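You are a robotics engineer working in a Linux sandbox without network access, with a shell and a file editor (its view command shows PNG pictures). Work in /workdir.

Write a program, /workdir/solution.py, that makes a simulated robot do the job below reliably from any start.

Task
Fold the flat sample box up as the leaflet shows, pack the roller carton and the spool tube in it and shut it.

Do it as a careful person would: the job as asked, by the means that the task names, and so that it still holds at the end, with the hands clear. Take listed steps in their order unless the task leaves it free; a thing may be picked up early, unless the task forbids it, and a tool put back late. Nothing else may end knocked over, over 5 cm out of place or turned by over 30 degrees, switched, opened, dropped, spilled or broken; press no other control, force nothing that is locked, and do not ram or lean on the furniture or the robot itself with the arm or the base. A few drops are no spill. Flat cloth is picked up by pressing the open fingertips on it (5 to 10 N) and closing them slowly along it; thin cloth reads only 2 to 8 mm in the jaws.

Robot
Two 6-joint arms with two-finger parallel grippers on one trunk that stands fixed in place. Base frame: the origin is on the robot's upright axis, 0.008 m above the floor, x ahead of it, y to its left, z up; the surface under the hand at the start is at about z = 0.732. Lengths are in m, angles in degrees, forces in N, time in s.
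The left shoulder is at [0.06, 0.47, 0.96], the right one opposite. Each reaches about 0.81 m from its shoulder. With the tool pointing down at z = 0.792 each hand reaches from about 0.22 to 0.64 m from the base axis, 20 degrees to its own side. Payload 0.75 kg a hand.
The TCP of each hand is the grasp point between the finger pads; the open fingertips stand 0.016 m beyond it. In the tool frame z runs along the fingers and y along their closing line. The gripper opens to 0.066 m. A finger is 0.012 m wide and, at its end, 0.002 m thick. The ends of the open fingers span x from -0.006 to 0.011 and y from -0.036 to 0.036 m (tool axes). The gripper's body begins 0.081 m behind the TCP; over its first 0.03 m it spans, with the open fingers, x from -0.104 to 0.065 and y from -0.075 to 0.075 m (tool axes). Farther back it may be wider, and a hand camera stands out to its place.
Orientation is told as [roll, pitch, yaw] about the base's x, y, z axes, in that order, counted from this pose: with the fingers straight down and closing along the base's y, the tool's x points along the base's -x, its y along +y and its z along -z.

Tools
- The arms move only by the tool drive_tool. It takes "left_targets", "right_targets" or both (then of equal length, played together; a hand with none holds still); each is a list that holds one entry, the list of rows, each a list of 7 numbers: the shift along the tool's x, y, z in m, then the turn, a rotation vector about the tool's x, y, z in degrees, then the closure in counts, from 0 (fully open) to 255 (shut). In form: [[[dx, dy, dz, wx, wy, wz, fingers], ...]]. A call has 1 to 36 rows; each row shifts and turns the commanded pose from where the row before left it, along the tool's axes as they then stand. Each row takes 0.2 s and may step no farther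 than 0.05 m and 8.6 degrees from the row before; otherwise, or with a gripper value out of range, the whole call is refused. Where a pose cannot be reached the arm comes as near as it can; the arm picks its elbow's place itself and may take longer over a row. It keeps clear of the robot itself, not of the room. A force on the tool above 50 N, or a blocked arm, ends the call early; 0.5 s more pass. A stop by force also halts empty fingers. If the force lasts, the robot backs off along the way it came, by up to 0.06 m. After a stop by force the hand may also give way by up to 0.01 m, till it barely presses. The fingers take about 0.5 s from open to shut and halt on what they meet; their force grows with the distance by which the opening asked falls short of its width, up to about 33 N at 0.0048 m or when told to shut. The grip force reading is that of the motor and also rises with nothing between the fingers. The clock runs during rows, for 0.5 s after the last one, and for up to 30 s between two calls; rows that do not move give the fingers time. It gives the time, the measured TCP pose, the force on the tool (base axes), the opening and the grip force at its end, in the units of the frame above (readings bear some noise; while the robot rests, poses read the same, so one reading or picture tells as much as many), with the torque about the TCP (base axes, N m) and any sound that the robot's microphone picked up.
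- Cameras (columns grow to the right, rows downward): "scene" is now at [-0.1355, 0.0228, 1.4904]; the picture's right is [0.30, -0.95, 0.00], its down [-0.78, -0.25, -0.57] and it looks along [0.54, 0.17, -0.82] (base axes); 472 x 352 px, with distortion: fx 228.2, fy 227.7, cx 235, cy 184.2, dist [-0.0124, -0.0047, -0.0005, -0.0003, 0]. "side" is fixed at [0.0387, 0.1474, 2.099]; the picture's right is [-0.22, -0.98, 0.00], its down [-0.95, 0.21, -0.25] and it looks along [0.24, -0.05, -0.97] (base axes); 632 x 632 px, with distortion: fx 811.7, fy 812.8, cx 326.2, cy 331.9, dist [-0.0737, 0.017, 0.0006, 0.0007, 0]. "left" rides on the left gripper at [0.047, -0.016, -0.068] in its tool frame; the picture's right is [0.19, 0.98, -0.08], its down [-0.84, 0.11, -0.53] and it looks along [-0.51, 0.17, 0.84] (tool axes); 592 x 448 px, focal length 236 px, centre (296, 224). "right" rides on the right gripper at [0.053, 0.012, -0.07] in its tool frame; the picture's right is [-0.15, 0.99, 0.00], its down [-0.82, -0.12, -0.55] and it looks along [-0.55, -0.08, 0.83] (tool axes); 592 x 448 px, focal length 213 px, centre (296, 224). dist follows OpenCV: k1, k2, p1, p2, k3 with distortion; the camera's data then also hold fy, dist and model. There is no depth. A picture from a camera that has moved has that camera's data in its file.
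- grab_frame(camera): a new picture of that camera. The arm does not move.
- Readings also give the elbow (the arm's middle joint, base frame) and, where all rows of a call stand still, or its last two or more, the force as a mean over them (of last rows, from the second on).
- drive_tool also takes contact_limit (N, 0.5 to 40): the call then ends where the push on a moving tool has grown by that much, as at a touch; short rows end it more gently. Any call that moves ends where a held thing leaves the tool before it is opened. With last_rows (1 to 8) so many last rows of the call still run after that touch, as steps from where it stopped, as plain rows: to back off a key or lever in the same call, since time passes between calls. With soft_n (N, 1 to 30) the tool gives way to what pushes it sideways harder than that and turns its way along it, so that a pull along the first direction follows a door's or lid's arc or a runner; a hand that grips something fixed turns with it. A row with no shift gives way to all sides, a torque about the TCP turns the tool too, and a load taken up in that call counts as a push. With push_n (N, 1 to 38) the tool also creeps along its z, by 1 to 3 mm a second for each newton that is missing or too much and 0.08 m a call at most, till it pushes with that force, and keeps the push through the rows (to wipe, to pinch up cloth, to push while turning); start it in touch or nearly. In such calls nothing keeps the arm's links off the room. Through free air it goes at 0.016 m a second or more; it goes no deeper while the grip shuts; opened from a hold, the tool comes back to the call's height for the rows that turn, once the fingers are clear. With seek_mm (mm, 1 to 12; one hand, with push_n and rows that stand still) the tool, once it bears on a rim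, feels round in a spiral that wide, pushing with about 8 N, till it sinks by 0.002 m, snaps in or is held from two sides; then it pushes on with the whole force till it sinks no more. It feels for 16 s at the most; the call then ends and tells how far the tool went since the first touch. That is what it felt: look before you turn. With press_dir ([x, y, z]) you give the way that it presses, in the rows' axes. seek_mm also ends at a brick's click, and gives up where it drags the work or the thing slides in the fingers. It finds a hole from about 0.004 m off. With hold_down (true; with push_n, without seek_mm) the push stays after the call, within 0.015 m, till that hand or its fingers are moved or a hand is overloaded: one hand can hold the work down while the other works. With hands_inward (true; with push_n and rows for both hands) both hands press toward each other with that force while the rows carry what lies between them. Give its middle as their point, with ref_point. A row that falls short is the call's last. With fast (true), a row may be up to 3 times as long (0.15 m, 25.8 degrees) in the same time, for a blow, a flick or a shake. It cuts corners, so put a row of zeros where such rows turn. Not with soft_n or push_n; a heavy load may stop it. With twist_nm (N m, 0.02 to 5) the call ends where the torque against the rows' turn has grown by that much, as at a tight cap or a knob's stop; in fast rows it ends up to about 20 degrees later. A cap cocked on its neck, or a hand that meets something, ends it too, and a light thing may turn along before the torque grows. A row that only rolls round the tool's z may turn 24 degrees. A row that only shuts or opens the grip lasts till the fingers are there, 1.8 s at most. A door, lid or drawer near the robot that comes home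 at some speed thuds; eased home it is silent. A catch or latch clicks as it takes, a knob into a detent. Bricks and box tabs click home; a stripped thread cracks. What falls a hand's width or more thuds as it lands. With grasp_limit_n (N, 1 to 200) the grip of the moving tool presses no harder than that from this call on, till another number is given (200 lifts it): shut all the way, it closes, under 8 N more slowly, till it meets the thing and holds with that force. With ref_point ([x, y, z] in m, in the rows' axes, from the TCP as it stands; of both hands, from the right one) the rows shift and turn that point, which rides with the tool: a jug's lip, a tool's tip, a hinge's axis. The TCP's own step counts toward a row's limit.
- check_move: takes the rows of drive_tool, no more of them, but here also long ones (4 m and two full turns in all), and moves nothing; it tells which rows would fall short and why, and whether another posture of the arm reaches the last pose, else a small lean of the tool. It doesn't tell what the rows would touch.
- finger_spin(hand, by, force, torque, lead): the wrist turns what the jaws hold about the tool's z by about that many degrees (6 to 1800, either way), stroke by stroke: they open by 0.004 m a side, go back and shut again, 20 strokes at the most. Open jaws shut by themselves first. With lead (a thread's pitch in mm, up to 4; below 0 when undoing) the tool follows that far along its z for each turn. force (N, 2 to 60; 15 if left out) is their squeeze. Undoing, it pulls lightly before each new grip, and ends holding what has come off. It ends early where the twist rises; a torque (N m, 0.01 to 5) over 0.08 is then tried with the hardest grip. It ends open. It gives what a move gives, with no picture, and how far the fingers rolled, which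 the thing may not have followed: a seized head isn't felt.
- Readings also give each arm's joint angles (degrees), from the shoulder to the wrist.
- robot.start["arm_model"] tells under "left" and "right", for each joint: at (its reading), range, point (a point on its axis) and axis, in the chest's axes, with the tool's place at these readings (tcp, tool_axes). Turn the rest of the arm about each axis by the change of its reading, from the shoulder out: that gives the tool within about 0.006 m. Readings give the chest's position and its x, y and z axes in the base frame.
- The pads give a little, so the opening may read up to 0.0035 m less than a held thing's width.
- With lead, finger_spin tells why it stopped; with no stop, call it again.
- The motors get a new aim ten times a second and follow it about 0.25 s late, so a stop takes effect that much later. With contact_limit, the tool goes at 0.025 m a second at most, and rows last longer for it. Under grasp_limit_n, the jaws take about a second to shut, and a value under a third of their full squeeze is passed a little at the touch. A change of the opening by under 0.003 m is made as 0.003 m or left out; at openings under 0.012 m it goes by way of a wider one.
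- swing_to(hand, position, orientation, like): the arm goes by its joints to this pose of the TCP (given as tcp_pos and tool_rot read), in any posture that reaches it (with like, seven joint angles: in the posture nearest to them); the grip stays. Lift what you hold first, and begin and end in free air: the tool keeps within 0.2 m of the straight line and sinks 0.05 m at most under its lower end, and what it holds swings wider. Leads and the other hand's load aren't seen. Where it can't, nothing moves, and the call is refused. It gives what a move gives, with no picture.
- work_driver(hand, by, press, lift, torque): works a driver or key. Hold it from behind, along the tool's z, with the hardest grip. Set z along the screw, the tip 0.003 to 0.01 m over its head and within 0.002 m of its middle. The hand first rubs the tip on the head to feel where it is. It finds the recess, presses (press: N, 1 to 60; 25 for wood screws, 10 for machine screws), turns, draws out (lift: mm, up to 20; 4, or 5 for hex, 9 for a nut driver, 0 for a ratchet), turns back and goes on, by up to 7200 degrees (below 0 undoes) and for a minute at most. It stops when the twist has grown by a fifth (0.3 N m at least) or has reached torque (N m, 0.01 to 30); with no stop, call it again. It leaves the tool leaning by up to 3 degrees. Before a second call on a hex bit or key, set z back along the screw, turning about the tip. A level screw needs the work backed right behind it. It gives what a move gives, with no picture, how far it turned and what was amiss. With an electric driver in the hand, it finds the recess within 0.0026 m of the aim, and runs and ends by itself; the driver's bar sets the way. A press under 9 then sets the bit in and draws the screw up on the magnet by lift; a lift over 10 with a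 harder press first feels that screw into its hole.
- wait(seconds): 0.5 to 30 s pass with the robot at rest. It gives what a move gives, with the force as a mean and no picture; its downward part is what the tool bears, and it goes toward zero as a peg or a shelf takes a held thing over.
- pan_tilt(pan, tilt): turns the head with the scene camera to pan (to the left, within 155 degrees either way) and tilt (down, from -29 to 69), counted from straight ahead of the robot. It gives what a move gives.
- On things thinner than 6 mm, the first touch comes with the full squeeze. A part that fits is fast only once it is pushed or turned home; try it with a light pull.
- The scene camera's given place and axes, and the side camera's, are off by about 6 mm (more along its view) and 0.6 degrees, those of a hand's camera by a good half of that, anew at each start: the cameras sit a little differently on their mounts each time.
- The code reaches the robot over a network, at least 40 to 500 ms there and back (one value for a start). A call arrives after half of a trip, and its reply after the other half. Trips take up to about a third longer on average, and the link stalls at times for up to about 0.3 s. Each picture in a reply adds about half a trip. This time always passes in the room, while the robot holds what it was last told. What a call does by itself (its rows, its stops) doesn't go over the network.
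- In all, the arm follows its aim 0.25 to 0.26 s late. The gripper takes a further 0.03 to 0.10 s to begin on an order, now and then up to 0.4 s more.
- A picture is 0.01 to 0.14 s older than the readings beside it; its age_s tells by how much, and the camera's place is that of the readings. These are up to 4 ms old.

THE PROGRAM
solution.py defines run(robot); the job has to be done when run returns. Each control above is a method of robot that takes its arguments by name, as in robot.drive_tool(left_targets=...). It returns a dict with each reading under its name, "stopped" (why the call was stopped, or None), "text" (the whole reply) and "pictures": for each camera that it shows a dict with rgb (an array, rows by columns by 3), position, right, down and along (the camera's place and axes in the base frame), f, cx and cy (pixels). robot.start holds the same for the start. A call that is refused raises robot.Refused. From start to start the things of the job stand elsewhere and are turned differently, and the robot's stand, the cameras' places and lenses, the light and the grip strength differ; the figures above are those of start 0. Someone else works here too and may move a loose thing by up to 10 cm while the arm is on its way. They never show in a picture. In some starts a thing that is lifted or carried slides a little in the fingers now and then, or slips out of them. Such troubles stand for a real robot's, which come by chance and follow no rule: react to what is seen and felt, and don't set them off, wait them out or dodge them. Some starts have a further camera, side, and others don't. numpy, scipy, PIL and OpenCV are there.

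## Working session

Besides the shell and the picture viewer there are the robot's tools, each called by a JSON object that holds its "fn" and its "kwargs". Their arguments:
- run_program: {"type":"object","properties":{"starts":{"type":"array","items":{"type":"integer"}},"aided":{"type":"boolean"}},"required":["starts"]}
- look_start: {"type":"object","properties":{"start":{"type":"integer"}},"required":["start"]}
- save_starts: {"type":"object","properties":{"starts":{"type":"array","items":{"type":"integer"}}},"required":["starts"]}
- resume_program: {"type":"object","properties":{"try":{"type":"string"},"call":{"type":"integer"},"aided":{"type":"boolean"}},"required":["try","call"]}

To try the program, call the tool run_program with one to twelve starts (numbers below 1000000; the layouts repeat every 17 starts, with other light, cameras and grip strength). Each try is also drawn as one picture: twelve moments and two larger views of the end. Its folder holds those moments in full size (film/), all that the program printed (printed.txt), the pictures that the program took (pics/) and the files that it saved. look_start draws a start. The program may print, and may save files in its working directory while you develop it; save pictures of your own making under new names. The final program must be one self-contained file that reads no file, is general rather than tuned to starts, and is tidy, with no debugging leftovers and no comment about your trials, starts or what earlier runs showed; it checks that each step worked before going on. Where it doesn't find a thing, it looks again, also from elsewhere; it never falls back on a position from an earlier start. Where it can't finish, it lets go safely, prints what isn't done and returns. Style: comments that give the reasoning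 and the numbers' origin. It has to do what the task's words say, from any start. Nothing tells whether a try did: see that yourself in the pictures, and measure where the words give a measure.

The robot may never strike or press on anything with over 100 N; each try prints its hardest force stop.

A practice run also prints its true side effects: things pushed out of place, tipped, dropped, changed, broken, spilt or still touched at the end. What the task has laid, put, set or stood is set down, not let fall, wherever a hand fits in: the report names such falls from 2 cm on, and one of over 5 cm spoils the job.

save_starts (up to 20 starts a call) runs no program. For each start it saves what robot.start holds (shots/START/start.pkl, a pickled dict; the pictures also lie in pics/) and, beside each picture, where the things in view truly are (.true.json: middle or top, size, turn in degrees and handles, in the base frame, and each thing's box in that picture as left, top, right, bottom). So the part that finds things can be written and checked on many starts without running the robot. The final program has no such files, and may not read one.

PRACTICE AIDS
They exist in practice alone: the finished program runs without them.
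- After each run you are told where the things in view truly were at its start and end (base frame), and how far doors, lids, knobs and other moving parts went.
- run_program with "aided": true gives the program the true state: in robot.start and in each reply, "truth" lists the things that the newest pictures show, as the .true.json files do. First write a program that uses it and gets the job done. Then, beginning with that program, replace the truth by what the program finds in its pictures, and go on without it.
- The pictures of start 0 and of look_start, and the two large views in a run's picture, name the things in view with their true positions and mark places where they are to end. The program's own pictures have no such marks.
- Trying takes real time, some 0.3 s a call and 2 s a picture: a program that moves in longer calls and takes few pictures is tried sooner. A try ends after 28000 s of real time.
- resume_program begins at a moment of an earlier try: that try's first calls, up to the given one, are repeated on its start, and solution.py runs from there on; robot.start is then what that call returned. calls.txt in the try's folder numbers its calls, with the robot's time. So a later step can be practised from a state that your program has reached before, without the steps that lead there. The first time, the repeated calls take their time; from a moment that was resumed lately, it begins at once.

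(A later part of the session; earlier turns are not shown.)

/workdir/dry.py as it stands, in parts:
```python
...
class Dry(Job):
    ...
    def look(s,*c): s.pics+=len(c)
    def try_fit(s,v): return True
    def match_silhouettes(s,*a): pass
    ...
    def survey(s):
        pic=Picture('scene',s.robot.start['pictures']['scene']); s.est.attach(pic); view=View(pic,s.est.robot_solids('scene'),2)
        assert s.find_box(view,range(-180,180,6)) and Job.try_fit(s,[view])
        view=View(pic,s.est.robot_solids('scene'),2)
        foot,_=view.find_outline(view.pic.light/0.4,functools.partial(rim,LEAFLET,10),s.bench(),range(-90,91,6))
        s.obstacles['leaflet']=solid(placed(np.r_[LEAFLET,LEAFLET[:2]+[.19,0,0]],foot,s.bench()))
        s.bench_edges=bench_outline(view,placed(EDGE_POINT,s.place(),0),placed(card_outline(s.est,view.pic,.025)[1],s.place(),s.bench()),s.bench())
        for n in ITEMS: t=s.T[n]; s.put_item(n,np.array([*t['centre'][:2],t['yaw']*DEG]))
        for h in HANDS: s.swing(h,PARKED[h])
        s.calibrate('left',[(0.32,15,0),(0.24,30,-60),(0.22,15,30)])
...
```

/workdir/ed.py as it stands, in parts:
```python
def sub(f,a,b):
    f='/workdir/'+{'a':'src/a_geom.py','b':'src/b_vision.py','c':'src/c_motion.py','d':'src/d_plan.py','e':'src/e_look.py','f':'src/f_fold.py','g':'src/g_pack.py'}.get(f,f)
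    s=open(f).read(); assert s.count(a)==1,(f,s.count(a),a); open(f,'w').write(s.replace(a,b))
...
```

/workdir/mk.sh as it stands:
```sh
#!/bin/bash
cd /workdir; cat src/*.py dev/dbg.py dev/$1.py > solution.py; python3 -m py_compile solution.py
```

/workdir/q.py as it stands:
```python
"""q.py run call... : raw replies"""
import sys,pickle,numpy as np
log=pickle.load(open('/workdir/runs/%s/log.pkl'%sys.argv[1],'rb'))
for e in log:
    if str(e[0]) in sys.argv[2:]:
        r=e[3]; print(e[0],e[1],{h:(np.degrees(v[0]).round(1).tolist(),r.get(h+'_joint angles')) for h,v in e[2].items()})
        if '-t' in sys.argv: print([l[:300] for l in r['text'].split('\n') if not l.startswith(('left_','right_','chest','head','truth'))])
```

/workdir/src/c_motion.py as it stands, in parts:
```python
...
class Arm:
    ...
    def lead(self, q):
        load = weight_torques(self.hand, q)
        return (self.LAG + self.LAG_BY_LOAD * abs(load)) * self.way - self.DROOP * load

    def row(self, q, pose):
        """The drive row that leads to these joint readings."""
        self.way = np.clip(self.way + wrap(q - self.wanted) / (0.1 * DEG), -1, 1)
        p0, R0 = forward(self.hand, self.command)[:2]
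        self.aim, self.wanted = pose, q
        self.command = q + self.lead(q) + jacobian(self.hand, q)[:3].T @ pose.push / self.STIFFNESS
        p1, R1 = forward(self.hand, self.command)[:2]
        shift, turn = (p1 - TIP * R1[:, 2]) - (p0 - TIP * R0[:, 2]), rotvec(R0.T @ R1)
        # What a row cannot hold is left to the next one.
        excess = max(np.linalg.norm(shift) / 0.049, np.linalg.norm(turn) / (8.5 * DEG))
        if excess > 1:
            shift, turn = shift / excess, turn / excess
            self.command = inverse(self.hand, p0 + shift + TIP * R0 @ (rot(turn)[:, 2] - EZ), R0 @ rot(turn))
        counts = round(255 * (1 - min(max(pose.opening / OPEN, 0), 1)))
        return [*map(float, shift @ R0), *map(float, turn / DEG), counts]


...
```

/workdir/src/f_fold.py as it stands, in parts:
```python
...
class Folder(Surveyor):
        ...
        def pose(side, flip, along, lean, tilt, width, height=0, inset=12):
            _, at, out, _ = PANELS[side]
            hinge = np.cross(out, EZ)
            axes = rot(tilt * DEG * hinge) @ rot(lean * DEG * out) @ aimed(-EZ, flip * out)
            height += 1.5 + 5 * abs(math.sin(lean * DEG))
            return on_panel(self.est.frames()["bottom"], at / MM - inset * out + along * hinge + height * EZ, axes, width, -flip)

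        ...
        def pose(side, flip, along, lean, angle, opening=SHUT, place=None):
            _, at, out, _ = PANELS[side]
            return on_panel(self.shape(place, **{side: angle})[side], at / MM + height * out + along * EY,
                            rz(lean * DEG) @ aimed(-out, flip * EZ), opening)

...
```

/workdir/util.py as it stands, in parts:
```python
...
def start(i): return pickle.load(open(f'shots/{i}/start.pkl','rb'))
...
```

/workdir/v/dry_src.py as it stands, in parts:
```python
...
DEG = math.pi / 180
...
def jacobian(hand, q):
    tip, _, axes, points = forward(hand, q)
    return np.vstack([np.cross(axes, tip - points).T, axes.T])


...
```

```bash
cd /workdir && cat src/e_look.py; cat dev/full.py; cat ed.py sum.py
```

```text
# ---------------------------------------------------------------- finding things

ITEMS = {"spool tube": np.array([120, 24, 22]) * MM, "roller carton": np.array([90, 46, 20]) * MM}
# The leaflet is an A3 sheet that leans back on an easel: its corners from the middle of its foot.
LEAFLET = np.array([[0, -210, 0], [0, 210, 0], [135, 210, 265], [135, -210, 265]]) * MM


def placed(points, place, height):
    """Points of a thing that stands at place = (x, y, yaw)."""
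    return points @ rz(place[2]).T + [place[0], place[1], height]


def item_corners(name):
    return brick((-500, 500), (-500, 500), (0, 1000)) * ITEMS[name]


def rim(corners, count, width):
    """Pairs of points to the inside and the outside of a rectangle's edges."""
    share = (np.arange(count)[:, None] + 0.5) / count
    edges = [(a + share * (b - a), unit(corners.mean(0) - (a + b) / 2)) for a, b in zip(corners, np.roll(corners, -1, 0))]
    return [np.vstack([p + side * width * inward for p, inward in edges]) for side in (1, -1)]


def clearance(zone, points):
    """How far the nearest of each set of points stays outside the hull of the zone's points."""
    edges = ConvexHull(zone[:, :2]).equations
    return (points[..., :2] @ edges[:, :2].T + edges[:, 2]).max(-1).min(-1)


def climb(score, x, steps, halvings):
    """Compass search for the highest score, along the axes or along the rows of a matrix."""
    x, best = np.array(x, float), score(x)
    steps = np.diag(steps) if np.ndim(steps) == 1 else steps
    for k in range(halvings):
        for _ in range(12):
            before = best
            for step in steps / 2 ** k:
                for trial in (x + step, x - step):
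                    if (value := score(trial)) > best:
                        x, best = trial, value
                        break
            if best == before:
                break
    return x, best


class View:
    """The rays of a picture that the robot does not hide, on a grid of every so many pixels."""

    def __init__(self, pic, est):
        self.pic, self.step, self.card = pic, 4 if pic.camera in HANDS else 2, est.card_mask(pic)
        grid = np.stack(np.meshgrid(*(np.arange(0, n, self.step) for n in pic.size)), -1)
        rays = pic.rays(grid.reshape(-1, 2))
        self.free = np.isinf(solid_hits(est.robot_solids(pic.camera), pic.eye, rays)).reshape(grid.shape[:2])
        self.uv, self.rays = grid[self.free], rays[self.free.ravel()]

    def of(self, image):
        return image[self.uv[:, 1], self.uv[:, 0]]

    def at(self, image, points):
        """The image's values where these points are seen, nan where the robot hides them."""
        u, v = np.moveaxis(np.clip(self.pic.project(points) + 0.5, 0, self.pic.size - 1).astype(int), -1, 0)
        return np.where(self.free[v // self.step, u // self.step], image[v, u], np.nan)

    def on_level(self, height):
        return self.pic.eye + self.rays * ((height - self.pic.eye[2]) / np.minimum(self.rays[:, 2:], -1e-6))

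    def find_outline(self, image, outline, height, turns):
        """The place within the arms' reach at which an outline is highest in this image against
        its surroundings, and that contrast (1 at most). outline(width) gives the point pairs."""
        def contrast(xy, turn, pairs):
            inner, outer = (self.at(image, placed(p, (0, 0, turn), height) + np.c_[xy, 0 * xy[:, 0]][:, None]) for p in pairs)
            return np.nan_to_num(np.clip(inner - outer, -1, 1), nan=0.3).mean(1)
        grid, wide = np.mgrid[0.18:0.85:0.016, -0.5:0.6:0.016].reshape(2, -1).T, outline(0.014)
        coarse = [contrast(grid, turn * DEG, wide) for turn in turns]
        found = []
        for k in np.argsort([-c.max() for c in coarse])[:4]:
            place = [*grid[coarse[k].argmax()], turns[k] * DEG]
            fine = [np.vstack(p) for p in zip(*map(outline, (0.003, 0.006, 0.012)))]
            found.append(climb(lambda p: contrast(np.array([p[:2]]), p[2], fine)[0], place, [0.008, 0.008, 4 * DEG], 4))
        return max(found, key=lambda f: f[1])


def card_outline(est, pic, width):
    """Point pairs across the box's outline as it is now folded, from the middle of its bottom."""
    frames = est.frames()
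    which, on_card = est.visible_edges(pic, frames, [], np.arange(0, len(EDGE_PANEL), 7))
    p, _, across = est.outline(pic, frames, which[~on_card])
    axes, middle = frames["bottom"]
    return [(p + side * width * across - middle) @ axes for side in (-1, 1)]


def bench_outline(view, blank, beside_blank, height):
    """The edges of what is in view of the bench's top, found by the colour beside the blank."""
    pic = view.pic
    uv = pic.project(beside_blank[solid_hits([(DECK, 0.01)], pic.eye, beside_blank - pic.eye) > 1])
    warmth, light = (np.median(sample(image, uv)) for image in (pic.warmth, pic.light))
    like = (abs(cv2.blur(pic.warmth, (3, 3)) - warmth) < 0.05) & (abs(pic.light - light) < 0.4)
    cells = np.mgrid[0.1:1:0.01, -0.7:0.7:0.01, height:height:1j][..., 0].transpose(1, 2, 0)
    top = cv2.morphologyEx(np.uint8(view.at(like, cells) == 1), cv2.MORPH_OPEN, np.ones((4, 4)))
    top[clearance(blank, cells[:, :, None]) < 0] = 1
    # The items and the arms cut the top into patches with gaps of less than 0.1 m.
    patches = cv2.connectedComponents(cv2.dilate(top, np.ones((9, 9))))[1] * top
    points = cells[patches == np.bincount(patches[top > 0]).argmax(), :2]
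    # Where it runs into the deck's shadow, it is taken to go on under the deck.
    return ConvexHull(np.r_[points, points[abs(points[:, 0] - 0.25) < 0.025] - [0.08, 0]]).equations


class Surveyor(Planner):
    """Keeps track of where the box, the two items, the leaflet and the bench are."""

    def __init__(self, robot):
        super().__init__(robot)
        self.items, self.bench_edges, self.locked = {}, None, ()

    def off_bench(self, points):
        return (points[..., :2] @ self.bench_edges[:, :2].T + self.bench_edges[:, 2]).max(-1)

    def view(self, camera):
        return View(self.picture(camera), self.est)

    def put_item(self, name, place):
        middle, axes = self.est.box_pose()
        height = self.bench() + CARD * (panel_at(*((place[:2] - middle[:2]) @ axes[:2, :2])) == 0)
        self.items[name] = (place, height)
        self.obstacles[name] = solid(placed(item_corners(name), place, height))

    def find_item(self, name, view):
        """Lays the item's silhouette on its colour and its white label. Tells whether it fits."""
        pic, height = view.pic, self.bench()
        ground = view.on_level(height + 0.01)
        on_card = np.isfinite(card_hits(self.est.frames(), pic.eye, view.rays).min(0))
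        on_bench = (self.off_bench(ground) < -0.015) & np.isinf(solid_hits([(self.obstacles["leaflet"], 0.01)], pic.eye, view.rays))
        if (on_bench & ~on_card).sum() < 50:
            return False
        warmth, light = view.of(pic.warmth), view.of(pic.light)
        red, yellow = -np.diff(np.log(view.of(pic.rgb) + 4)).T
        warmth, light, yellow, red = (v - np.median(v[on_bench & ~on_card]) for v in (warmth, light, yellow, red))
        card = [np.median(v[on_card]) if on_card.sum() > 50 else usual
                for v, usual in ((warmth, 0.27), (yellow, 0.36), (red, 0.24))]
        # The head camera's few pixels on an item are blurred with their surroundings.
        blue_by, yellow_by, white_by = (0.13, 0.25, 0.3) if pic.camera in HANDS else (0.07, 0.11, 0.15)
        yellow -= 2.5 * np.maximum(red - card[2] - 0.06, 0)        # card in its own shade is yellower, but also redder
        colours = {"spool tube": warmth < -blue_by, "roller carton": yellow > card[1] + yellow_by}
        label = (light > white_by) & (warmth < card[0] - 0.08)
        votes = np.select([colours[name], sum(colours.values()) > 0, label | (warmth > 0.15) & ~on_card], [1, -0.7, 0.6], -0.7)
        votes[~on_bench & (warmth > 0.1)] = 0                  # there is a yellow stripe on the floor
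        seeds = ground[colours[name] & on_bench, :2]
        for _ in range(3):
            if len(seeds) < 4:
                break
            seed = max(seeds[::1 + len(seeds) // 100], key=lambda s: (np.linalg.norm(seeds - s, axis=1) < 0.04).sum())
            near = np.linalg.norm(ground[:, :2] - seed, axis=1) < 0.15
            if self.fit_item(name, view, view.rays[near], votes[near], seed):
                return True
            seeds = seeds[np.linalg.norm(seeds - seed, axis=1) > 0.06]
        return False

    def fit_item(self, name, view, rays, votes, seed):
        pic, height, planes = view.pic, self.bench(), solid(item_corners(name))

        def covered(place):
            R = rz(place[2])
            return np.isfinite(solid_hits([(planes, 0)], (pic.eye - [*place[:2], height]) @ R, rays @ R))
        starts = [[*placed(np.array([along, 0, 0]), (*seed, turn), 0)[:2], turn]
                  for turn in np.arange(0, 180, 15) * DEG for along in (-0.04, 0, 0.04)]
        starts.sort(key=lambda place: -votes[covered(place)].sum())
        place, score = max((climb(lambda p: votes[covered(p)].sum(), s, [0.012, 0.012, 12 * DEG], 5) for s in starts[:4]),
                           key=lambda found: found[1])
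        whole = cv2.contourArea(cv2.convexHull(np.float32(pic.project(placed(item_corners(name), place, height))))) / view.step ** 2
        self.last = (score / max(covered(place).sum(), 1), covered(place).sum() / whole)
        fits = covered(place).sum() > 0.5 * whole and score > 0.4 * covered(place).sum()
        if fits:
            self.put_item(name, place)
        return fits

    def find_box(self, view, turns, beyond=0.0):
        """Seeks the box, folded as it is, all over the bench in a fixed camera's picture. This
        is rough, so it counts only if it finds the box beyond that distance from where it was."""
        place, contrast = view.find_outline(view.pic.warmth / 0.15, functools.partial(card_outline, self.est, view.pic),
                                            self.est.box_pose()[0][2], turns)
        found = contrast > 0.42 and np.linalg.norm(wrap(place - self.place()) * [1, 1, 0.12]) > beyond
        if found:
            self.est.reset(self.est.at["place"], place, [0.012, 0.012, 3 * DEG])
        return found

    def area_votes(self, view):
        """Rays that pass near the box, and for each, +1 if it meets card and -1 if not."""
        vote = 2 * view.of(view.card) - 1
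        vote[(self.off_bench(view.on_level(self.bench())) > 0) & (vote > 0)] = 0.1       # the floor is brown too
        vote[np.isfinite(solid_hits([(s, 0.004) for s in self.obstacles.values()], view.pic.eye, view.rays))] = 0
        near = np.linalg.norm(np.cross(unit(view.rays), self.est.box_pose()[0] - view.pic.eye), axis=1) < 0.38
        keep = np.flatnonzero(near & (vote != 0))[::3]
        return view.pic.eye, view.rays[keep], vote[keep]

    def edge_votes(self, view, frames):
        """By panel, how many of its edge samples lie on an edge in the picture, and how many do not."""
        est, pic = self.est, view.pic
        est.place_camera(pic)
        which, on_card = est.visible_edges(pic, frames, [], np.flatnonzero(EDGE_PANEL))
        p, _, across = est.outline(pic, frames, which)
        uv = pic.project(p)
        found = est.edge_strength(pic, view.card, uv, unit(pic.project(p + 1e-4 * across) - uv + 1e-9),
                                  np.array([-0.4, 0, 0.4]) * view.step, on_card).max(1) > 0.35
        # Card before card often shows no edge, and shadows on it show false ones. A crease has
        # samples from both of its panels.
        weight = np.where(on_card, 0.35, 1) / (1 + (EDGE_CREASE[which] >= 0)) * np.isfinite(view.at(view.card, p))
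        return np.array([np.bincount(EDGE_PANEL[which], weight * (found == kind), len(NAMES)) for kind in (1, 0)])

    def area_score(self, areas):
        frames = self.est.frames()
        return sum(vote[np.isfinite(card_hits(frames, eye, rays).min(0))].sum() for eye, rays, vote in areas)

    def match_silhouettes(self, areas, creases):
        """Finds the box's place and these creases' angles roughly, however wrong they were."""
        est = self.est
        i = np.array([*est.at["place"], *(est.at[c] for c in creases)])
        before, steps = est.x[i], np.array([0.016, 0.016] + [6 * DEG] * (1 + len(creases)))

        def score(x):
            est.x[i] = x
            return self.area_score(areas) - 2 * np.log1p(((x - before) / steps) ** 2).sum()
        x, _ = climb(score, before, steps, 2)
        for k in range(3, len(x)):
            x = max([x] + [np.r_[x[:k], a * DEG, x[k + 1:]] for a in range(0, 111, 10)], key=score)
        est.reset(i, climb(score, x, steps / 2, 2)[0], np.maximum(np.sqrt(est.P[i, i]), steps / 3))

    def make_out(self, views):
        """Fits the box. An edge fit finds only what is near, so where edges disagree it is begun
        again from other angles; such a fit is kept only if it is clearly better."""
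        est, areas = self.est, [self.area_votes(view) for view in views]
        est.loosen_box()
        for crease in self.locked:
            est.expect(crease, 89.5, 1.5)
        x0, P0, creases, fits = est.x.copy(), est.P.copy(), est.at["creases"], []
        unsure = [c for c in CREASES if est.doubt(c) > 5]

        def fit(handicap=0):
            agree = self.try_fit(views, 0)
            found, missed = np.stack([self.edge_votes(view, est.frames()) for view in views], 1)
            surprise = np.log1p((est.x - x0)[creases] ** 2 / (P0[creases, creases] + (3 * DEG) ** 2)).sum()
            wrong = [NAMES[k] for k in np.flatnonzero((missed > 4 + 0.25 * found).any(0))]
            fits.append((self.area_score(areas) + (0.5 * found - missed).sum() - 6 * surprise - handicap,
                         est.x, est.P, agree, [c for c in CREASES if any(hangs_on(panel, c) for panel in wrong)]))
            est.x, est.P = x0.copy(), P0.copy()
            return max(fits, key=lambda f: f[0])[1:]
        x, P, agree, wrong = fit()
        if agree < 0.75:
            self.match_silhouettes(areas, unsure)
            x, P, agree, wrong = fit(10)
        for crease, turn in itertools.product(CREASES, (-15, 15, -40, 40)):
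            base = x if agree > 0.6 else x0
            if crease in wrong and crease not in self.locked and -20 < base[est.at[crease]] / DEG + turn < 115:
                est.x[est.at["place"]], est.x[creases] = base[est.at["place"]], base[creases]
                for c in wrong:
                    if hangs_on(c, crease):
                        est.expect(c, base[est.at[c]] / DEG + turn if c == crease else x0[est.at[c]] / DEG, 8)
                x, P, agree, wrong = fit(10)
        est.x, est.P = x, P
        self.last = agree
        return agree > 0.6

    def try_fit(self, views, least=0.6):
        """Fits the edges in the pictures and gives the share of them that agree. If that is too
        small, it takes the fit back and gives 0."""
        est = self.est
        before = (est.x.copy(), est.P.copy())
        shares, counts = np.array([est.fit(view.pic) for view in views]).T
        agree = shares @ counts / max(counts.sum(), 1)
        if agree < least:
            est.x, est.P = before
        return agree * (agree >= least)

    def look(self, *cameras):
        """A last correction from close by. Such a picture may show too little of the box to
        fit it, so the head camera has the say on whether the box is still there."""
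        before = self.est.box_pose()[0]
        views = [self.view(camera) for camera in cameras]
        self.est.loosen_box()
        seen = self.try_fit(views) or self.try_fit([self.view("scene")])
        if not seen or np.linalg.norm(self.est.box_pose()[0] - before) > 0.015:
            raise Stuck("the box is not where it was")

    def viewpoint(self, hand, target, distance, lean, heading, spin):
        """The pose that has the target in the half of the hand's picture that the fingers leave free."""
        away = math.atan2(*(target - SHOULDER[hand])[1::-1]) + heading * DEG
        axes = rz(away) @ ry(-lean * DEG) @ rz(spin * DEG - away) @ DOWN
        sight = axes[:, 2]
        axes = axes @ ry(12 * DEG)
        return Pose(target - distance * sight - axes @ self.est.mount[hand][0], axes, OPEN)

    def go_and_view(self, hand, target, distance=0.29, lean=15, spin=None):
        """Takes the hand's camera to where it sees the target about as asked."""
        def pose(_, farther, *way):
            return self.viewpoint(hand, target, distance + farther, *way)

        def dislike(_, farther, its_lean, heading, its_spin):
            turn = abs(math.sin(its_spin * DEG)) if spin is None else abs(wrap((its_spin - spin) * DEG))
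            return 2 * farther + abs(its_lean - lean) / 150 + abs(heading) / 400 + 0.2 * turn + 0.08 * np.linalg.norm(
                rotvec(self.aim(hand).axes.T @ rz(its_spin * DEG) @ DOWN))
        self.travel(hand, pose(*self.choose(
            "look from above", itertools.product([hand], (0, 0.06), (0, 15, 30, 45, 55), (0, -40, 40), range(0, 360, 30)),
            lambda *way: [(pose(*way), self.est.frames())], (), [self.aim(other(hand))], dislike)))
        return self.view(hand)

    def inspect(self, hand, y=-20):
        """Finds the box and its crease angles anew, from above this place on its middle line."""
        est = self.est
        for lean in (15, 0, 35):
            middle, axes = est.box_pose()
            height = max(0.02, (card_points(est.frames())[:, 2].max() - middle[2]) / 3)
            views = [self.go_and_view(hand, middle + axes @ [0, y * MM, height], lean=lean), self.view("scene")]
            before = (est.x.copy(), est.P.copy())
            if self.make_out(views):
                return
            est.x, est.P = before
            if not any(self.aim(h).push.any() for h in HANDS):
                self.find_box(views[1], self.place()[2] / DEG + np.arange(-42, 43, 6), 0.03)
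        raise Stuck("the box cannot be made out")

    def calibrate(self, hand, ways):
        """Looks at the flat blank from several sides, which tells the arm's errors."""
        self.take_turn(hand)
        fingers_seen = False
        for way in ways:
            middle, axes = self.est.box_pose()
            view = self.go_and_view(hand, middle + axes[:, 1] * (0.04 if hand == "left" else -0.07), *way)
            fingers_seen = fingers_seen or self.est.fit_fingers(view.pic)
            if not self.try_fit([self.view("scene")]):
                self.inspect(hand)
            else:
                self.try_fit([view])

    def survey(self):
        """With the hands drawn back, the head camera shows all that is on the bench."""
        for hand in HANDS:
            self.swing(hand, PARKED[hand])
        for pan in (0, -25, 25):
            self.call("pan_tilt", pan=pan, tilt=55)
            self.call("wait", seconds=1)
            view = self.view("scene")
            if self.find_box(view, range(-180, 180, 6)) and self.try_fit([view]):
                break
        else:
            raise Stuck("the flat box is not to be seen")
        view = View(view.pic, self.est)
        foot, _ = view.find_outline(view.pic.light / 0.4, functools.partial(rim, LEAFLET, 10), self.bench(), range(-90, 91, 6))
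        self.obstacles["leaflet"] = solid(placed(np.r_[LEAFLET, LEAFLET[:2] + [0.19, 0, 0]], foot, self.bench()))
        beside = placed(card_outline(self.est, view.pic, 0.025)[1], self.place(), self.bench())
        self.bench_edges = bench_outline(view, placed(EDGE_POINT, self.place(), 0), beside, self.bench())
        self.calibrate("left", [(0.32, 15, 0), (0.24, 30, -60), (0.22, 15, 30)])
        for name in ITEMS:
            self.locate(name)

    def locate(self, name):
        """Seeks an item with the head camera, and failing that with a hand's, all over the bench."""
        self.park(self.busy)
        self.take_turn("left")
        if self.find_item(name, self.view("scene")):
            return
        spots = [self.items[name][0][:2]] if name in self.items else []
        for spot in spots + [self.place()[:2], (0.28, 0.22), (0.52, 0.22), (0.4, 0.42), (0.26, 0), (0.58, 0)]:
            if any(self.find_item(name, view()) for view in (
                    lambda: self.go_and_view("left", np.array([*spot, self.bench()])), lambda: self.view("scene"))):
                return
        raise Stuck("the " + name + " is not to be seen")
Dev.allowed = 1
def sub(f,a,b):
    f='/workdir/'+{'a':'src/a_geom.py','b':'src/b_vision.py','c':'src/c_motion.py','d':'src/d_plan.py','e':'src/e_look.py','f':'src/f_fold.py','g':'src/g_pack.py'}.get(f,f)
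    s=open(f).read(); assert s.count(a)==1,(f,s.count(a),a); open(f,'w').write(s.replace(a,b))
def between(f,a,b,new):
    p='/workdir/'+{'d':'src/d_plan.py','e':'src/e_look.py','f':'src/f_fold.py','g':'src/g_pack.py','c':'src/c_motion.py','b':'src/b_vision.py'}[f]; s=open(p).read(); assert s.count(a)==1,a; i=s.index(a); j=s.index(b,i); open(p,'w').write(s[:i]+new+s[j:])
import sys,glob,re,os
ds=sorted(glob.glob('/workdir/runs/*')); n=int(sys.argv[1]) if len(sys.argv)>1 else 1
for d in ds[-n:]:
    if not os.path.exists(d+'/out.txt'): print(d,'no log'); continue
    o='== '+d.split('/')[-1]; c=0
    for l in open(d+'/out.txt'):
        l=l.rstrip(); m=re.match(r'(\d+) (dr|sw|wa) t\d+',l)
        if m:
            c=int(m[1])
            if '{' in l: o+=' <%d %s>'%(c,l[l.index('{')+1:][:70].replace("'",''))
        elif l.startswith('CHECKPOINT'): o+=' %s:%s'%(l.split()[1],l.split()[3])
        elif l.startswith('  plan'):
            if re.search(r'=-([3-9]|\d\d)',l.split('|')[-1]): o+='\n  %d %s'%(c,l.strip())
        elif l.startswith('  item'):
            if 'False' in l: o+=' ['+' '.join(l.split()[1:7])+']'
        elif l.startswith(('STEP','   fit','SystemError','EXC ^','      ')): pass
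        elif l.strip(): o+='\n  '+l[:200]
    print(o if len(o)<1200 else o[:900]+' ... '+o[-300:])
```

```bash
cd /workdir && sed -i "s/View(pic,s.est.robot_solids('scene'),2)/View(pic,s.est)/g; s/def try_fit(s,v): return True/def try_fit(s,v,least=0): return 1\n    def make_out(s,v): return True/" dry.py && python3 q.py 043_start5 393 -t | head -20; time python3 dry.py 0 7; cat dev/dbg.py
```

```text
393 drive_tool {'left': ([-49.3, 52.3, 82.8, -17.9, 37.8, -121.6], [49.4, 39.6, 0.0, 94.2, 18.8, 37.3, 121.2]), 'right': ([59.6, 73.8, -0.5, -18.7, 135.0, 53.8], [59.2, 54.2, 0.0, 30.3, -15.7, 124.8, 57.8])}
['t: 919.4', 'right hand out of reach, approached as far as the arm can: row 8 (row 8: joint 5 at its end (1 is at the shoulder); short by 0.01 m and 0.0 degrees)', "right joints allow a turn about the tool's z of: [110.0, -230.0]"]
START 0
   7 STUCK an ear is in the way of the inner wall lock_front>roll_front
   12 NO ROOM take a side left 0.6 side- -1 20 30 | card=-13 0s
   calls 305 pics 114 t 932 cpu 28 station 0.0  2 3 6 7 8 9 9 12
START 7
   calls 312 pics 114 t 991 cpu 22 station 0.0  2 3 6 7 8 9 12


def overlay(est, pic, text='', scale=1):
    im = np.clip(255 * (pic.rgb[..., ::-1] / 255) ** 0.75, 0, 255).astype(np.uint8).copy()
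    which, agree, on_card = getattr(est, 'agreed', (np.zeros(0, int), [], []))
    uv = pic.project(est.outline(pic, est.frames(), which)[0])
    if pic.camera not in HANDS:
        c = pic.project(est.box_pose()[0] + [0, 0, .03]); r = 0.3 * pic.focal[0] / np.linalg.norm(pic.eye - est.box_pose()[0]); k = 296 / r
        im = cv2.warpAffine(im, np.array([[k, 0, 296 - k * c[0]], [0, k, 224 - k * c[1]]]), (592, 448), flags=cv2.INTER_CUBIC); uv = (uv - c) * k + [296, 224]
    for q, a, c in zip(uv, agree, on_card):
        cv2.circle(im, tuple(np.round(q * 4).astype(int)), 4, ((255, 255, 0) if c else (0, 255, 0)) if a else ((255, 0, 255) if c else (0, 0, 255)), -1, cv2.LINE_AA, 2)
    if pic.camera in HANDS: im = im[::-1, ::-1].copy()
    cv2.putText(im, text, (4, 18), 0, 0.6, (0, 255, 255), 2)
    return im


import pickle, os, sys, traceback
class Dev:
    more = False; log = []; calls = 0; out = None; n = 0; keys = None
def say(*a):
    if Dev.out is None: Dev.out = open('out.txt', 'w')
    print(*a, file=Dev.out, flush=True)
def f1(v, k=1): return '[' + ' '.join('%.1f' % (x * k) for x in v) + ']'
SHORT = {'left side': 'side+', 'right side': 'side-', 'left front ear': 'front ear+', 'right front ear': 'front ear-', 'left back ear': 'back ear+', 'right back ear': 'back ear-', 'front wall': 'front', 'wall top': 'top', 'inner wall': 'inner', 'back wall': 'back', 'lid': 'lid', 'lid flap': 'flap', 'left lid wing': 'wing+', 'right lid wing': 'wing-'}
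def true_angles(r): return {SHORT[t['name'][16:]]: t['now'] for t in r.get('truth', []) if 'now' in t}
def truth_line(r):
    b = [t for t in r.get('truth', []) if t['name'] == 'flat sample box']
    a = ' '.join('%s=%.0f' % (k.replace('ront ear', 'e').replace('ack ear', 'e'), v) for k, v in sorted(true_angles(r).items()) if abs(v) >= 1)
    return ('box %s %.0f t%.0f ' % (f1(b[0]['centre'], 1000).replace('.0', ''), (b[0]['yaw'] + 360) % 360 - 180, b[0]['tilt']) if b else '') + a
def short(k): return k.replace('ront ear', 'e').replace('ack ear', 'e')
_call = Rig.call
def dev_call(self, tool, **kw):
    try: r = _call(self, tool, **kw)
    except self.robot.Refused as e:
        Dev.calls += Dev.count_refused; say('REFUSED', tool, str(e)[:200]); raise
    Dev.calls += 1
    Dev.log.append((Dev.calls, tool, {h: (a.command.copy(), a.wanted.copy(), a.way.copy()) for h, a in self.arms.items()}, r, pickle.dumps(dev_pack(self)) if tool == 'grab_frame' else None))
    Dev.truth = {**Dev.truth, **true_angles(r)}
    for t in r.get('truth', []):
        if 'centre' in t: Dev.things[t['name']] = t
    if tool in ('drive_tool', 'swing_to', 'wait'):
        s = '%d %s t%.0f' % (Dev.calls, tool[:2], r['t'])
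        for h in HANDS:
            if h + '_targets' in kw or kw.get('hand') == h:
                o, R = self.est.box_pose()
                s += ' %s b%s e%s F%s w%.1f' % (h[0].upper(), f1((self.tip(h) - o) @ R, 1000), f1((self.tip(h) - self.aim(h).tip) @ R, 1000), f1(r.get(h + '_mean force', r[h + '_force']) @ R), r[h + '_gripper_width'] * 1000)
                if Dev.more: s += ' T%s g%.0f' % (f1(np.array(r[h + '_torque']) @ R, 10), r[h + '_grasp_force'])
        ex = {k: v for k, v in r.items() if v and not k.startswith(('left_', 'right_', 'left joints', 'right joints', 'chest', 'head')) and k not in ('t', 'text', 'truth', 'pictures', 'stops so far') and not k.startswith('stopped in')}
        if 'held thing' in str(ex.get('stopped')): s += ' LEFT' + ex.pop('stopped')[14:17]
        tl = truth_line(r)
        ta = {k: round(v) for k, v in true_angles(r).items()}; old = Dev.keys or ('', {}); bx = tl[:tl.find(' ', tl.find(' t') + 1)] if tl.startswith('box') else ''
        ch = ' '.join('%s=%d' % (short(k), v) for k, v in sorted(ta.items()) if abs(v - old[1].get(k, 0)) >= 3)
        num = lambda b: np.array([float(x) for x in re.findall(r'-?\d+', b)])
        if bx and old[0] and (abs(num(bx) - num(old[0])) < [3, 3, 2, 2, 2]).all(): bx = old[0]
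        say(s, bx if bx != old[0] else '', ch, ex or ''); Dev.keys = (bx or old[0], {**old[1], **{k: v for k, v in ta.items() if abs(v - old[1].get(k, 0)) >= 3}})
    return r
Rig.call = dev_call; Dev.truth = {}; Dev.things = {}; Dev.count_refused = 0
_fit = Estimate.fit
def dev_fit(self, pic):
    self.agreed = (np.zeros(0, int), [], [])
    f = _fit(self, pic)
    if Dev.calls:
        b = self.x[self.at['box']]; t = Dev.things.get('flat sample box')
        say('   fit', pic.camera, '%.2f' % f[0], f1(b[:3] - (t['centre'] if t else 0), 1000), '%.1f' % (wrap(b[5] - ((t['yaw'] - 180) * DEG if t else 0)) / DEG),
            ' '.join('%s=%.0f(%.0f)' % (short(c), self.angle(c), v) for c, v in sorted(Dev.truth.items()) if abs(self.angle(c) - v) > 4) if t else
            '| ' + ' '.join('%s=%.0f' % (short(c), self.angle(c)) for c in CREASES if abs(self.angle(c)) > 4))
        cv2.imwrite('o%03d_%s.jpg' % (pic.number, pic.camera), overlay(self, pic, '%d %s %.2f' % (pic.number, pic.camera, f[0])))
    return f
Estimate.fit = dev_fit
_picture = Rig.picture
def dev_picture(self, camera):
    pic = _picture(self, camera); pic.number = Dev.calls
    return pic
Rig.picture = dev_picture
_find_item = Surveyor.find_item
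def dev_find_item(self, name, view):
    self.last = (0, 0); ok = _find_item(self, name, view); t = Dev.things.get(name); p = self.items.get(name, [np.zeros(3)])[0]
    say('  item', Dev.calls, name[:5], view.pic.camera, ok, '%.2f %.2f' % self.last, f1(p[:2] - (t['centre'][:2] if t else 0), 1000), '%.0f' % (wrap(2 * (p[2] - (t['yaw'] * DEG if t else 0))) / 2 / DEG))
    pic = view.pic; im = np.clip(255 * (pic.rgb[..., ::-1] / 255) ** 0.75, 0, 255).astype(np.uint8).copy()
    if name in self.items: cv2.polylines(im, [cv2.convexHull(np.int32(pic.project(placed(item_corners(name), *self.items[name])).clip(-3000, 3000)))], True, (0, 255, 0) if ok else (0, 0, 255))
    im = cv2.resize(im[::-1, ::-1] if pic.camera in HANDS else im, (592, 448)); cv2.putText(im, '%d %s' % (pic.number, name), (4, 18), 0, 0.6, (0, 255, 255), 2)
    cv2.imwrite('o%03d_%s.jpg' % (pic.number, pic.camera), im)
    return ok
Surveyor.find_item = dev_find_item
CLASSES = ('Arm', 'Pose', 'Estimate', 'Job')
def dev_pack(o):
    if type(o).__name__ in CLASSES: return ('@', type(o).__name__, dev_pack({k: v for k, v in o.__dict__.items() if k != 'robot'}))
    if isinstance(o, dict): return {k: dev_pack(v) for k, v in o.items()}
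    if isinstance(o, list): return [dev_pack(v) for v in o]
    return o
def dev_unpack(o):
    if isinstance(o, tuple) and len(o) == 3 and isinstance(o[0], str) and o[0] == '@':
        x = object.__new__(globals()[o[1]]); x.__dict__.update(dev_unpack(o[2])); return x
    if isinstance(o, dict): return {k: dev_unpack(v) for k, v in o.items()}
    if isinstance(o, list): return [dev_unpack(v) for v in o]
    return o
def checkpoint(rig, name):
    r = rig.call('wait', seconds=0.5)
    pickle.dump((np.array(r['left_tcp_pos'] + r['right_tcp_pos'] + [r['t'] / 1000]), Dev.calls, name, dev_pack(rig), Dev.truth, Dev.things), open('/workdir/ck/%s_%d.pkl' % (os.path.basename(os.getcwd()), Dev.calls), 'wb'))
    say('CHECKPOINT', name, os.path.basename(os.getcwd()), Dev.calls, 't%.0f' % r['t'])
def restore(robot):
    import glob
    r = robot.start
    if r['t'] == 0: return Job(robot), 0
    k = np.array(r['left_tcp_pos'] + r['right_tcp_pos'] + [r['t'] / 1000])
    best = min((pickle.load(open(f, 'rb')) for f in sorted(glob.glob('/workdir/ck/*_%s_*.pkl' % os.path.basename(os.getcwd()).split('_')[1]))[::-1]), key=lambda c: np.linalg.norm(c[0] - k))
    rig = dev_unpack(best[3]); rig.robot = robot; rig.__dict__.setdefault('locked', ()); best[2] > 7 and not rig.locked and rig.set_locked(); Dev.calls = best[1]; Dev.truth, Dev.things = best[4:]; say('restored', best[1], best[2], '%.4f' % np.linalg.norm(best[0] - k))
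    return rig, best[2]
def snap(rig, *cams):
    for c in cams:
        pic = rig.picture(c); rig.est.agreed = (np.zeros(0, int), [], [])
        cv2.imwrite('o%03d_%s.jpg' % (Dev.calls, c), overlay(rig.est, pic, '%d %s' % (Dev.calls, c)))
_choose = Planner.choose
def dev_choose(self, what, options, path_of, touched=(), partner=(), dislike=None, limit=2.5):
    import time; t0 = time.process_time(); options = list(options)
    try: o = _choose(self, what, options, path_of, touched, partner, dislike, limit); bad = None
    except Stuck as e: o = _choose(self, what, options, path_of, touched, partner, dislike, 1e12); bad = e
    m = {}
    for p, f in path_of(*o):
        for n, v in self.margins(o[0], p, f, touched, partner): m[n] = min(m.get(n, 99), v)
    low = ' '.join('%s=%.0f' % nv for nv in m.items() if nv[1] < 15)
    if not what.startswith(('move the', 'look from')) or min(m.values()) < 5: say('  plan', what, *(x if isinstance(x, (str, tuple, dict, type(None))) else '%g' % round(float(x), 3) for x in o), '|', low, '%.0fs' % (time.process_time() - t0))
    if bad: raise bad
    return o
Planner.choose = dev_choose
_let_go = Job.let_go
def dev_let_go(self):
    e = sys.exc_info()
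    if e[1]: say('MISHAP', Dev.calls, str(e[1])[:150], '@', '>'.join(f.name for f in traceback.extract_tb(e[2])[1:] if not f.name.startswith(('dev_', '<'))))
    Dev.mishaps += bool(e[1])
    if Dev.mishaps > Dev.allowed: raise SystemError('mishap')
    _let_go(self)
Job.let_go = dev_let_go; Dev.mishaps = 0; Dev.allowed = 99; Dev.until = 99
def run(robot):
    job, at = restore(robot)
    try:
        for number, (name, step) in list(enumerate(job.steps()))[at:Dev.until]:
            say('STEP', number, name)
            mishap = job.attempt(step)
            if mishap: say('FAILED', mishap); print('FAILED', number); return
            checkpoint(job, number + 1)
        job.let_go(); say('DONE', Dev.mishaps); print('DONE')
    except Exception as e: say('EXC', traceback.format_exc()[-30 if isinstance(e, SystemError) else -700:]); print("EXC")
    finally: pickle.dump(Dev.log, open('log.pkl', 'wb'))
def restore_log(robot, name, call):
    """state at the picture that follows this call"""
    log = pickle.load(open('/workdir/runs/%s/log.pkl' % name, 'rb'))
    for e in log:
        if e[0] <= call:
            Dev.truth = {**Dev.truth, **true_angles(e[3])}
            for t in e[3].get('truth', []):
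                if 'centre' in t: Dev.things[t['name']] = t
    rig = dev_unpack(pickle.loads([e for e in log if e[0] == call + 1][0][4])); rig.robot = robot; Dev.calls = call
    return rig
real	0m49.990s
user	0m49.970s
sys	0m0.849s
```

```bash
cd /workdir && python3 - <<'E'
from ed import *
sub('c',"""        self.command = q + self.lead(q) + jacobian(self.hand, q)[:3].T @ pose.push / self.STIFFNESS
""","""        self.command = q + self.lead(q) + jacobian(self.hand, q)[:3].T @ pose.push / self.STIFFNESS
        self.command[4] = min(self.command[4], 124.5 * DEG)       # the wrist's end would stop both arms
""")
E
python3 - <<'E'
import pickle
s=pickle.load(open('/workdir/shots/0/start.pkl','rb'))
m=s['arm_model']['right']
print(m if not isinstance(m,dict) else {k:(v if k!='joints' else [j['range'] for j in v]) for k,v in m.items()})
E
./mk.sh full
```

```text
{'at': [65.16, 41.69, 0.0, 50.1, 0.07, 89.31, 64.9], 'range': [[-175.0, 175.0], [-104.0, 70.0], [0.0, 0.0], [2.0, 178.0], [-175.0, 175.0], [-105.0, 126.0], [-175.0, 175.0]], 'point': [[0.06, -0.47, -0.0481], [0.06, -0.47, 0.0], [0.06, -0.47, 0.0], [0.1625, -0.2486, 0.1844], [0.2465, -0.0672, 0.1781], [0.2885, 0.0235, 0.175], [0.2875, 0.0217, 0.0703]], 'axis': [[0.0, 0.0, 1.0], [-0.9075, 0.4201, 0.0], [0.0, 0.0, 0.0], [-0.9075, 0.4201, 0.0], [0.4199, 0.907, -0.0313], [-0.9075, 0.4201, 0.0012], [-0.0092, -0.0171, -0.9998]], 'slides': [False, False, False, False, False, False, False], 'tcp': [0.2867, 0.0201, -0.0247], 'tool_axes': [[-1.0, -0.0036, 0.0085], [-0.0038, 0.9998, -0.0171], [-0.0084, -0.0171, -0.9998]]}
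```

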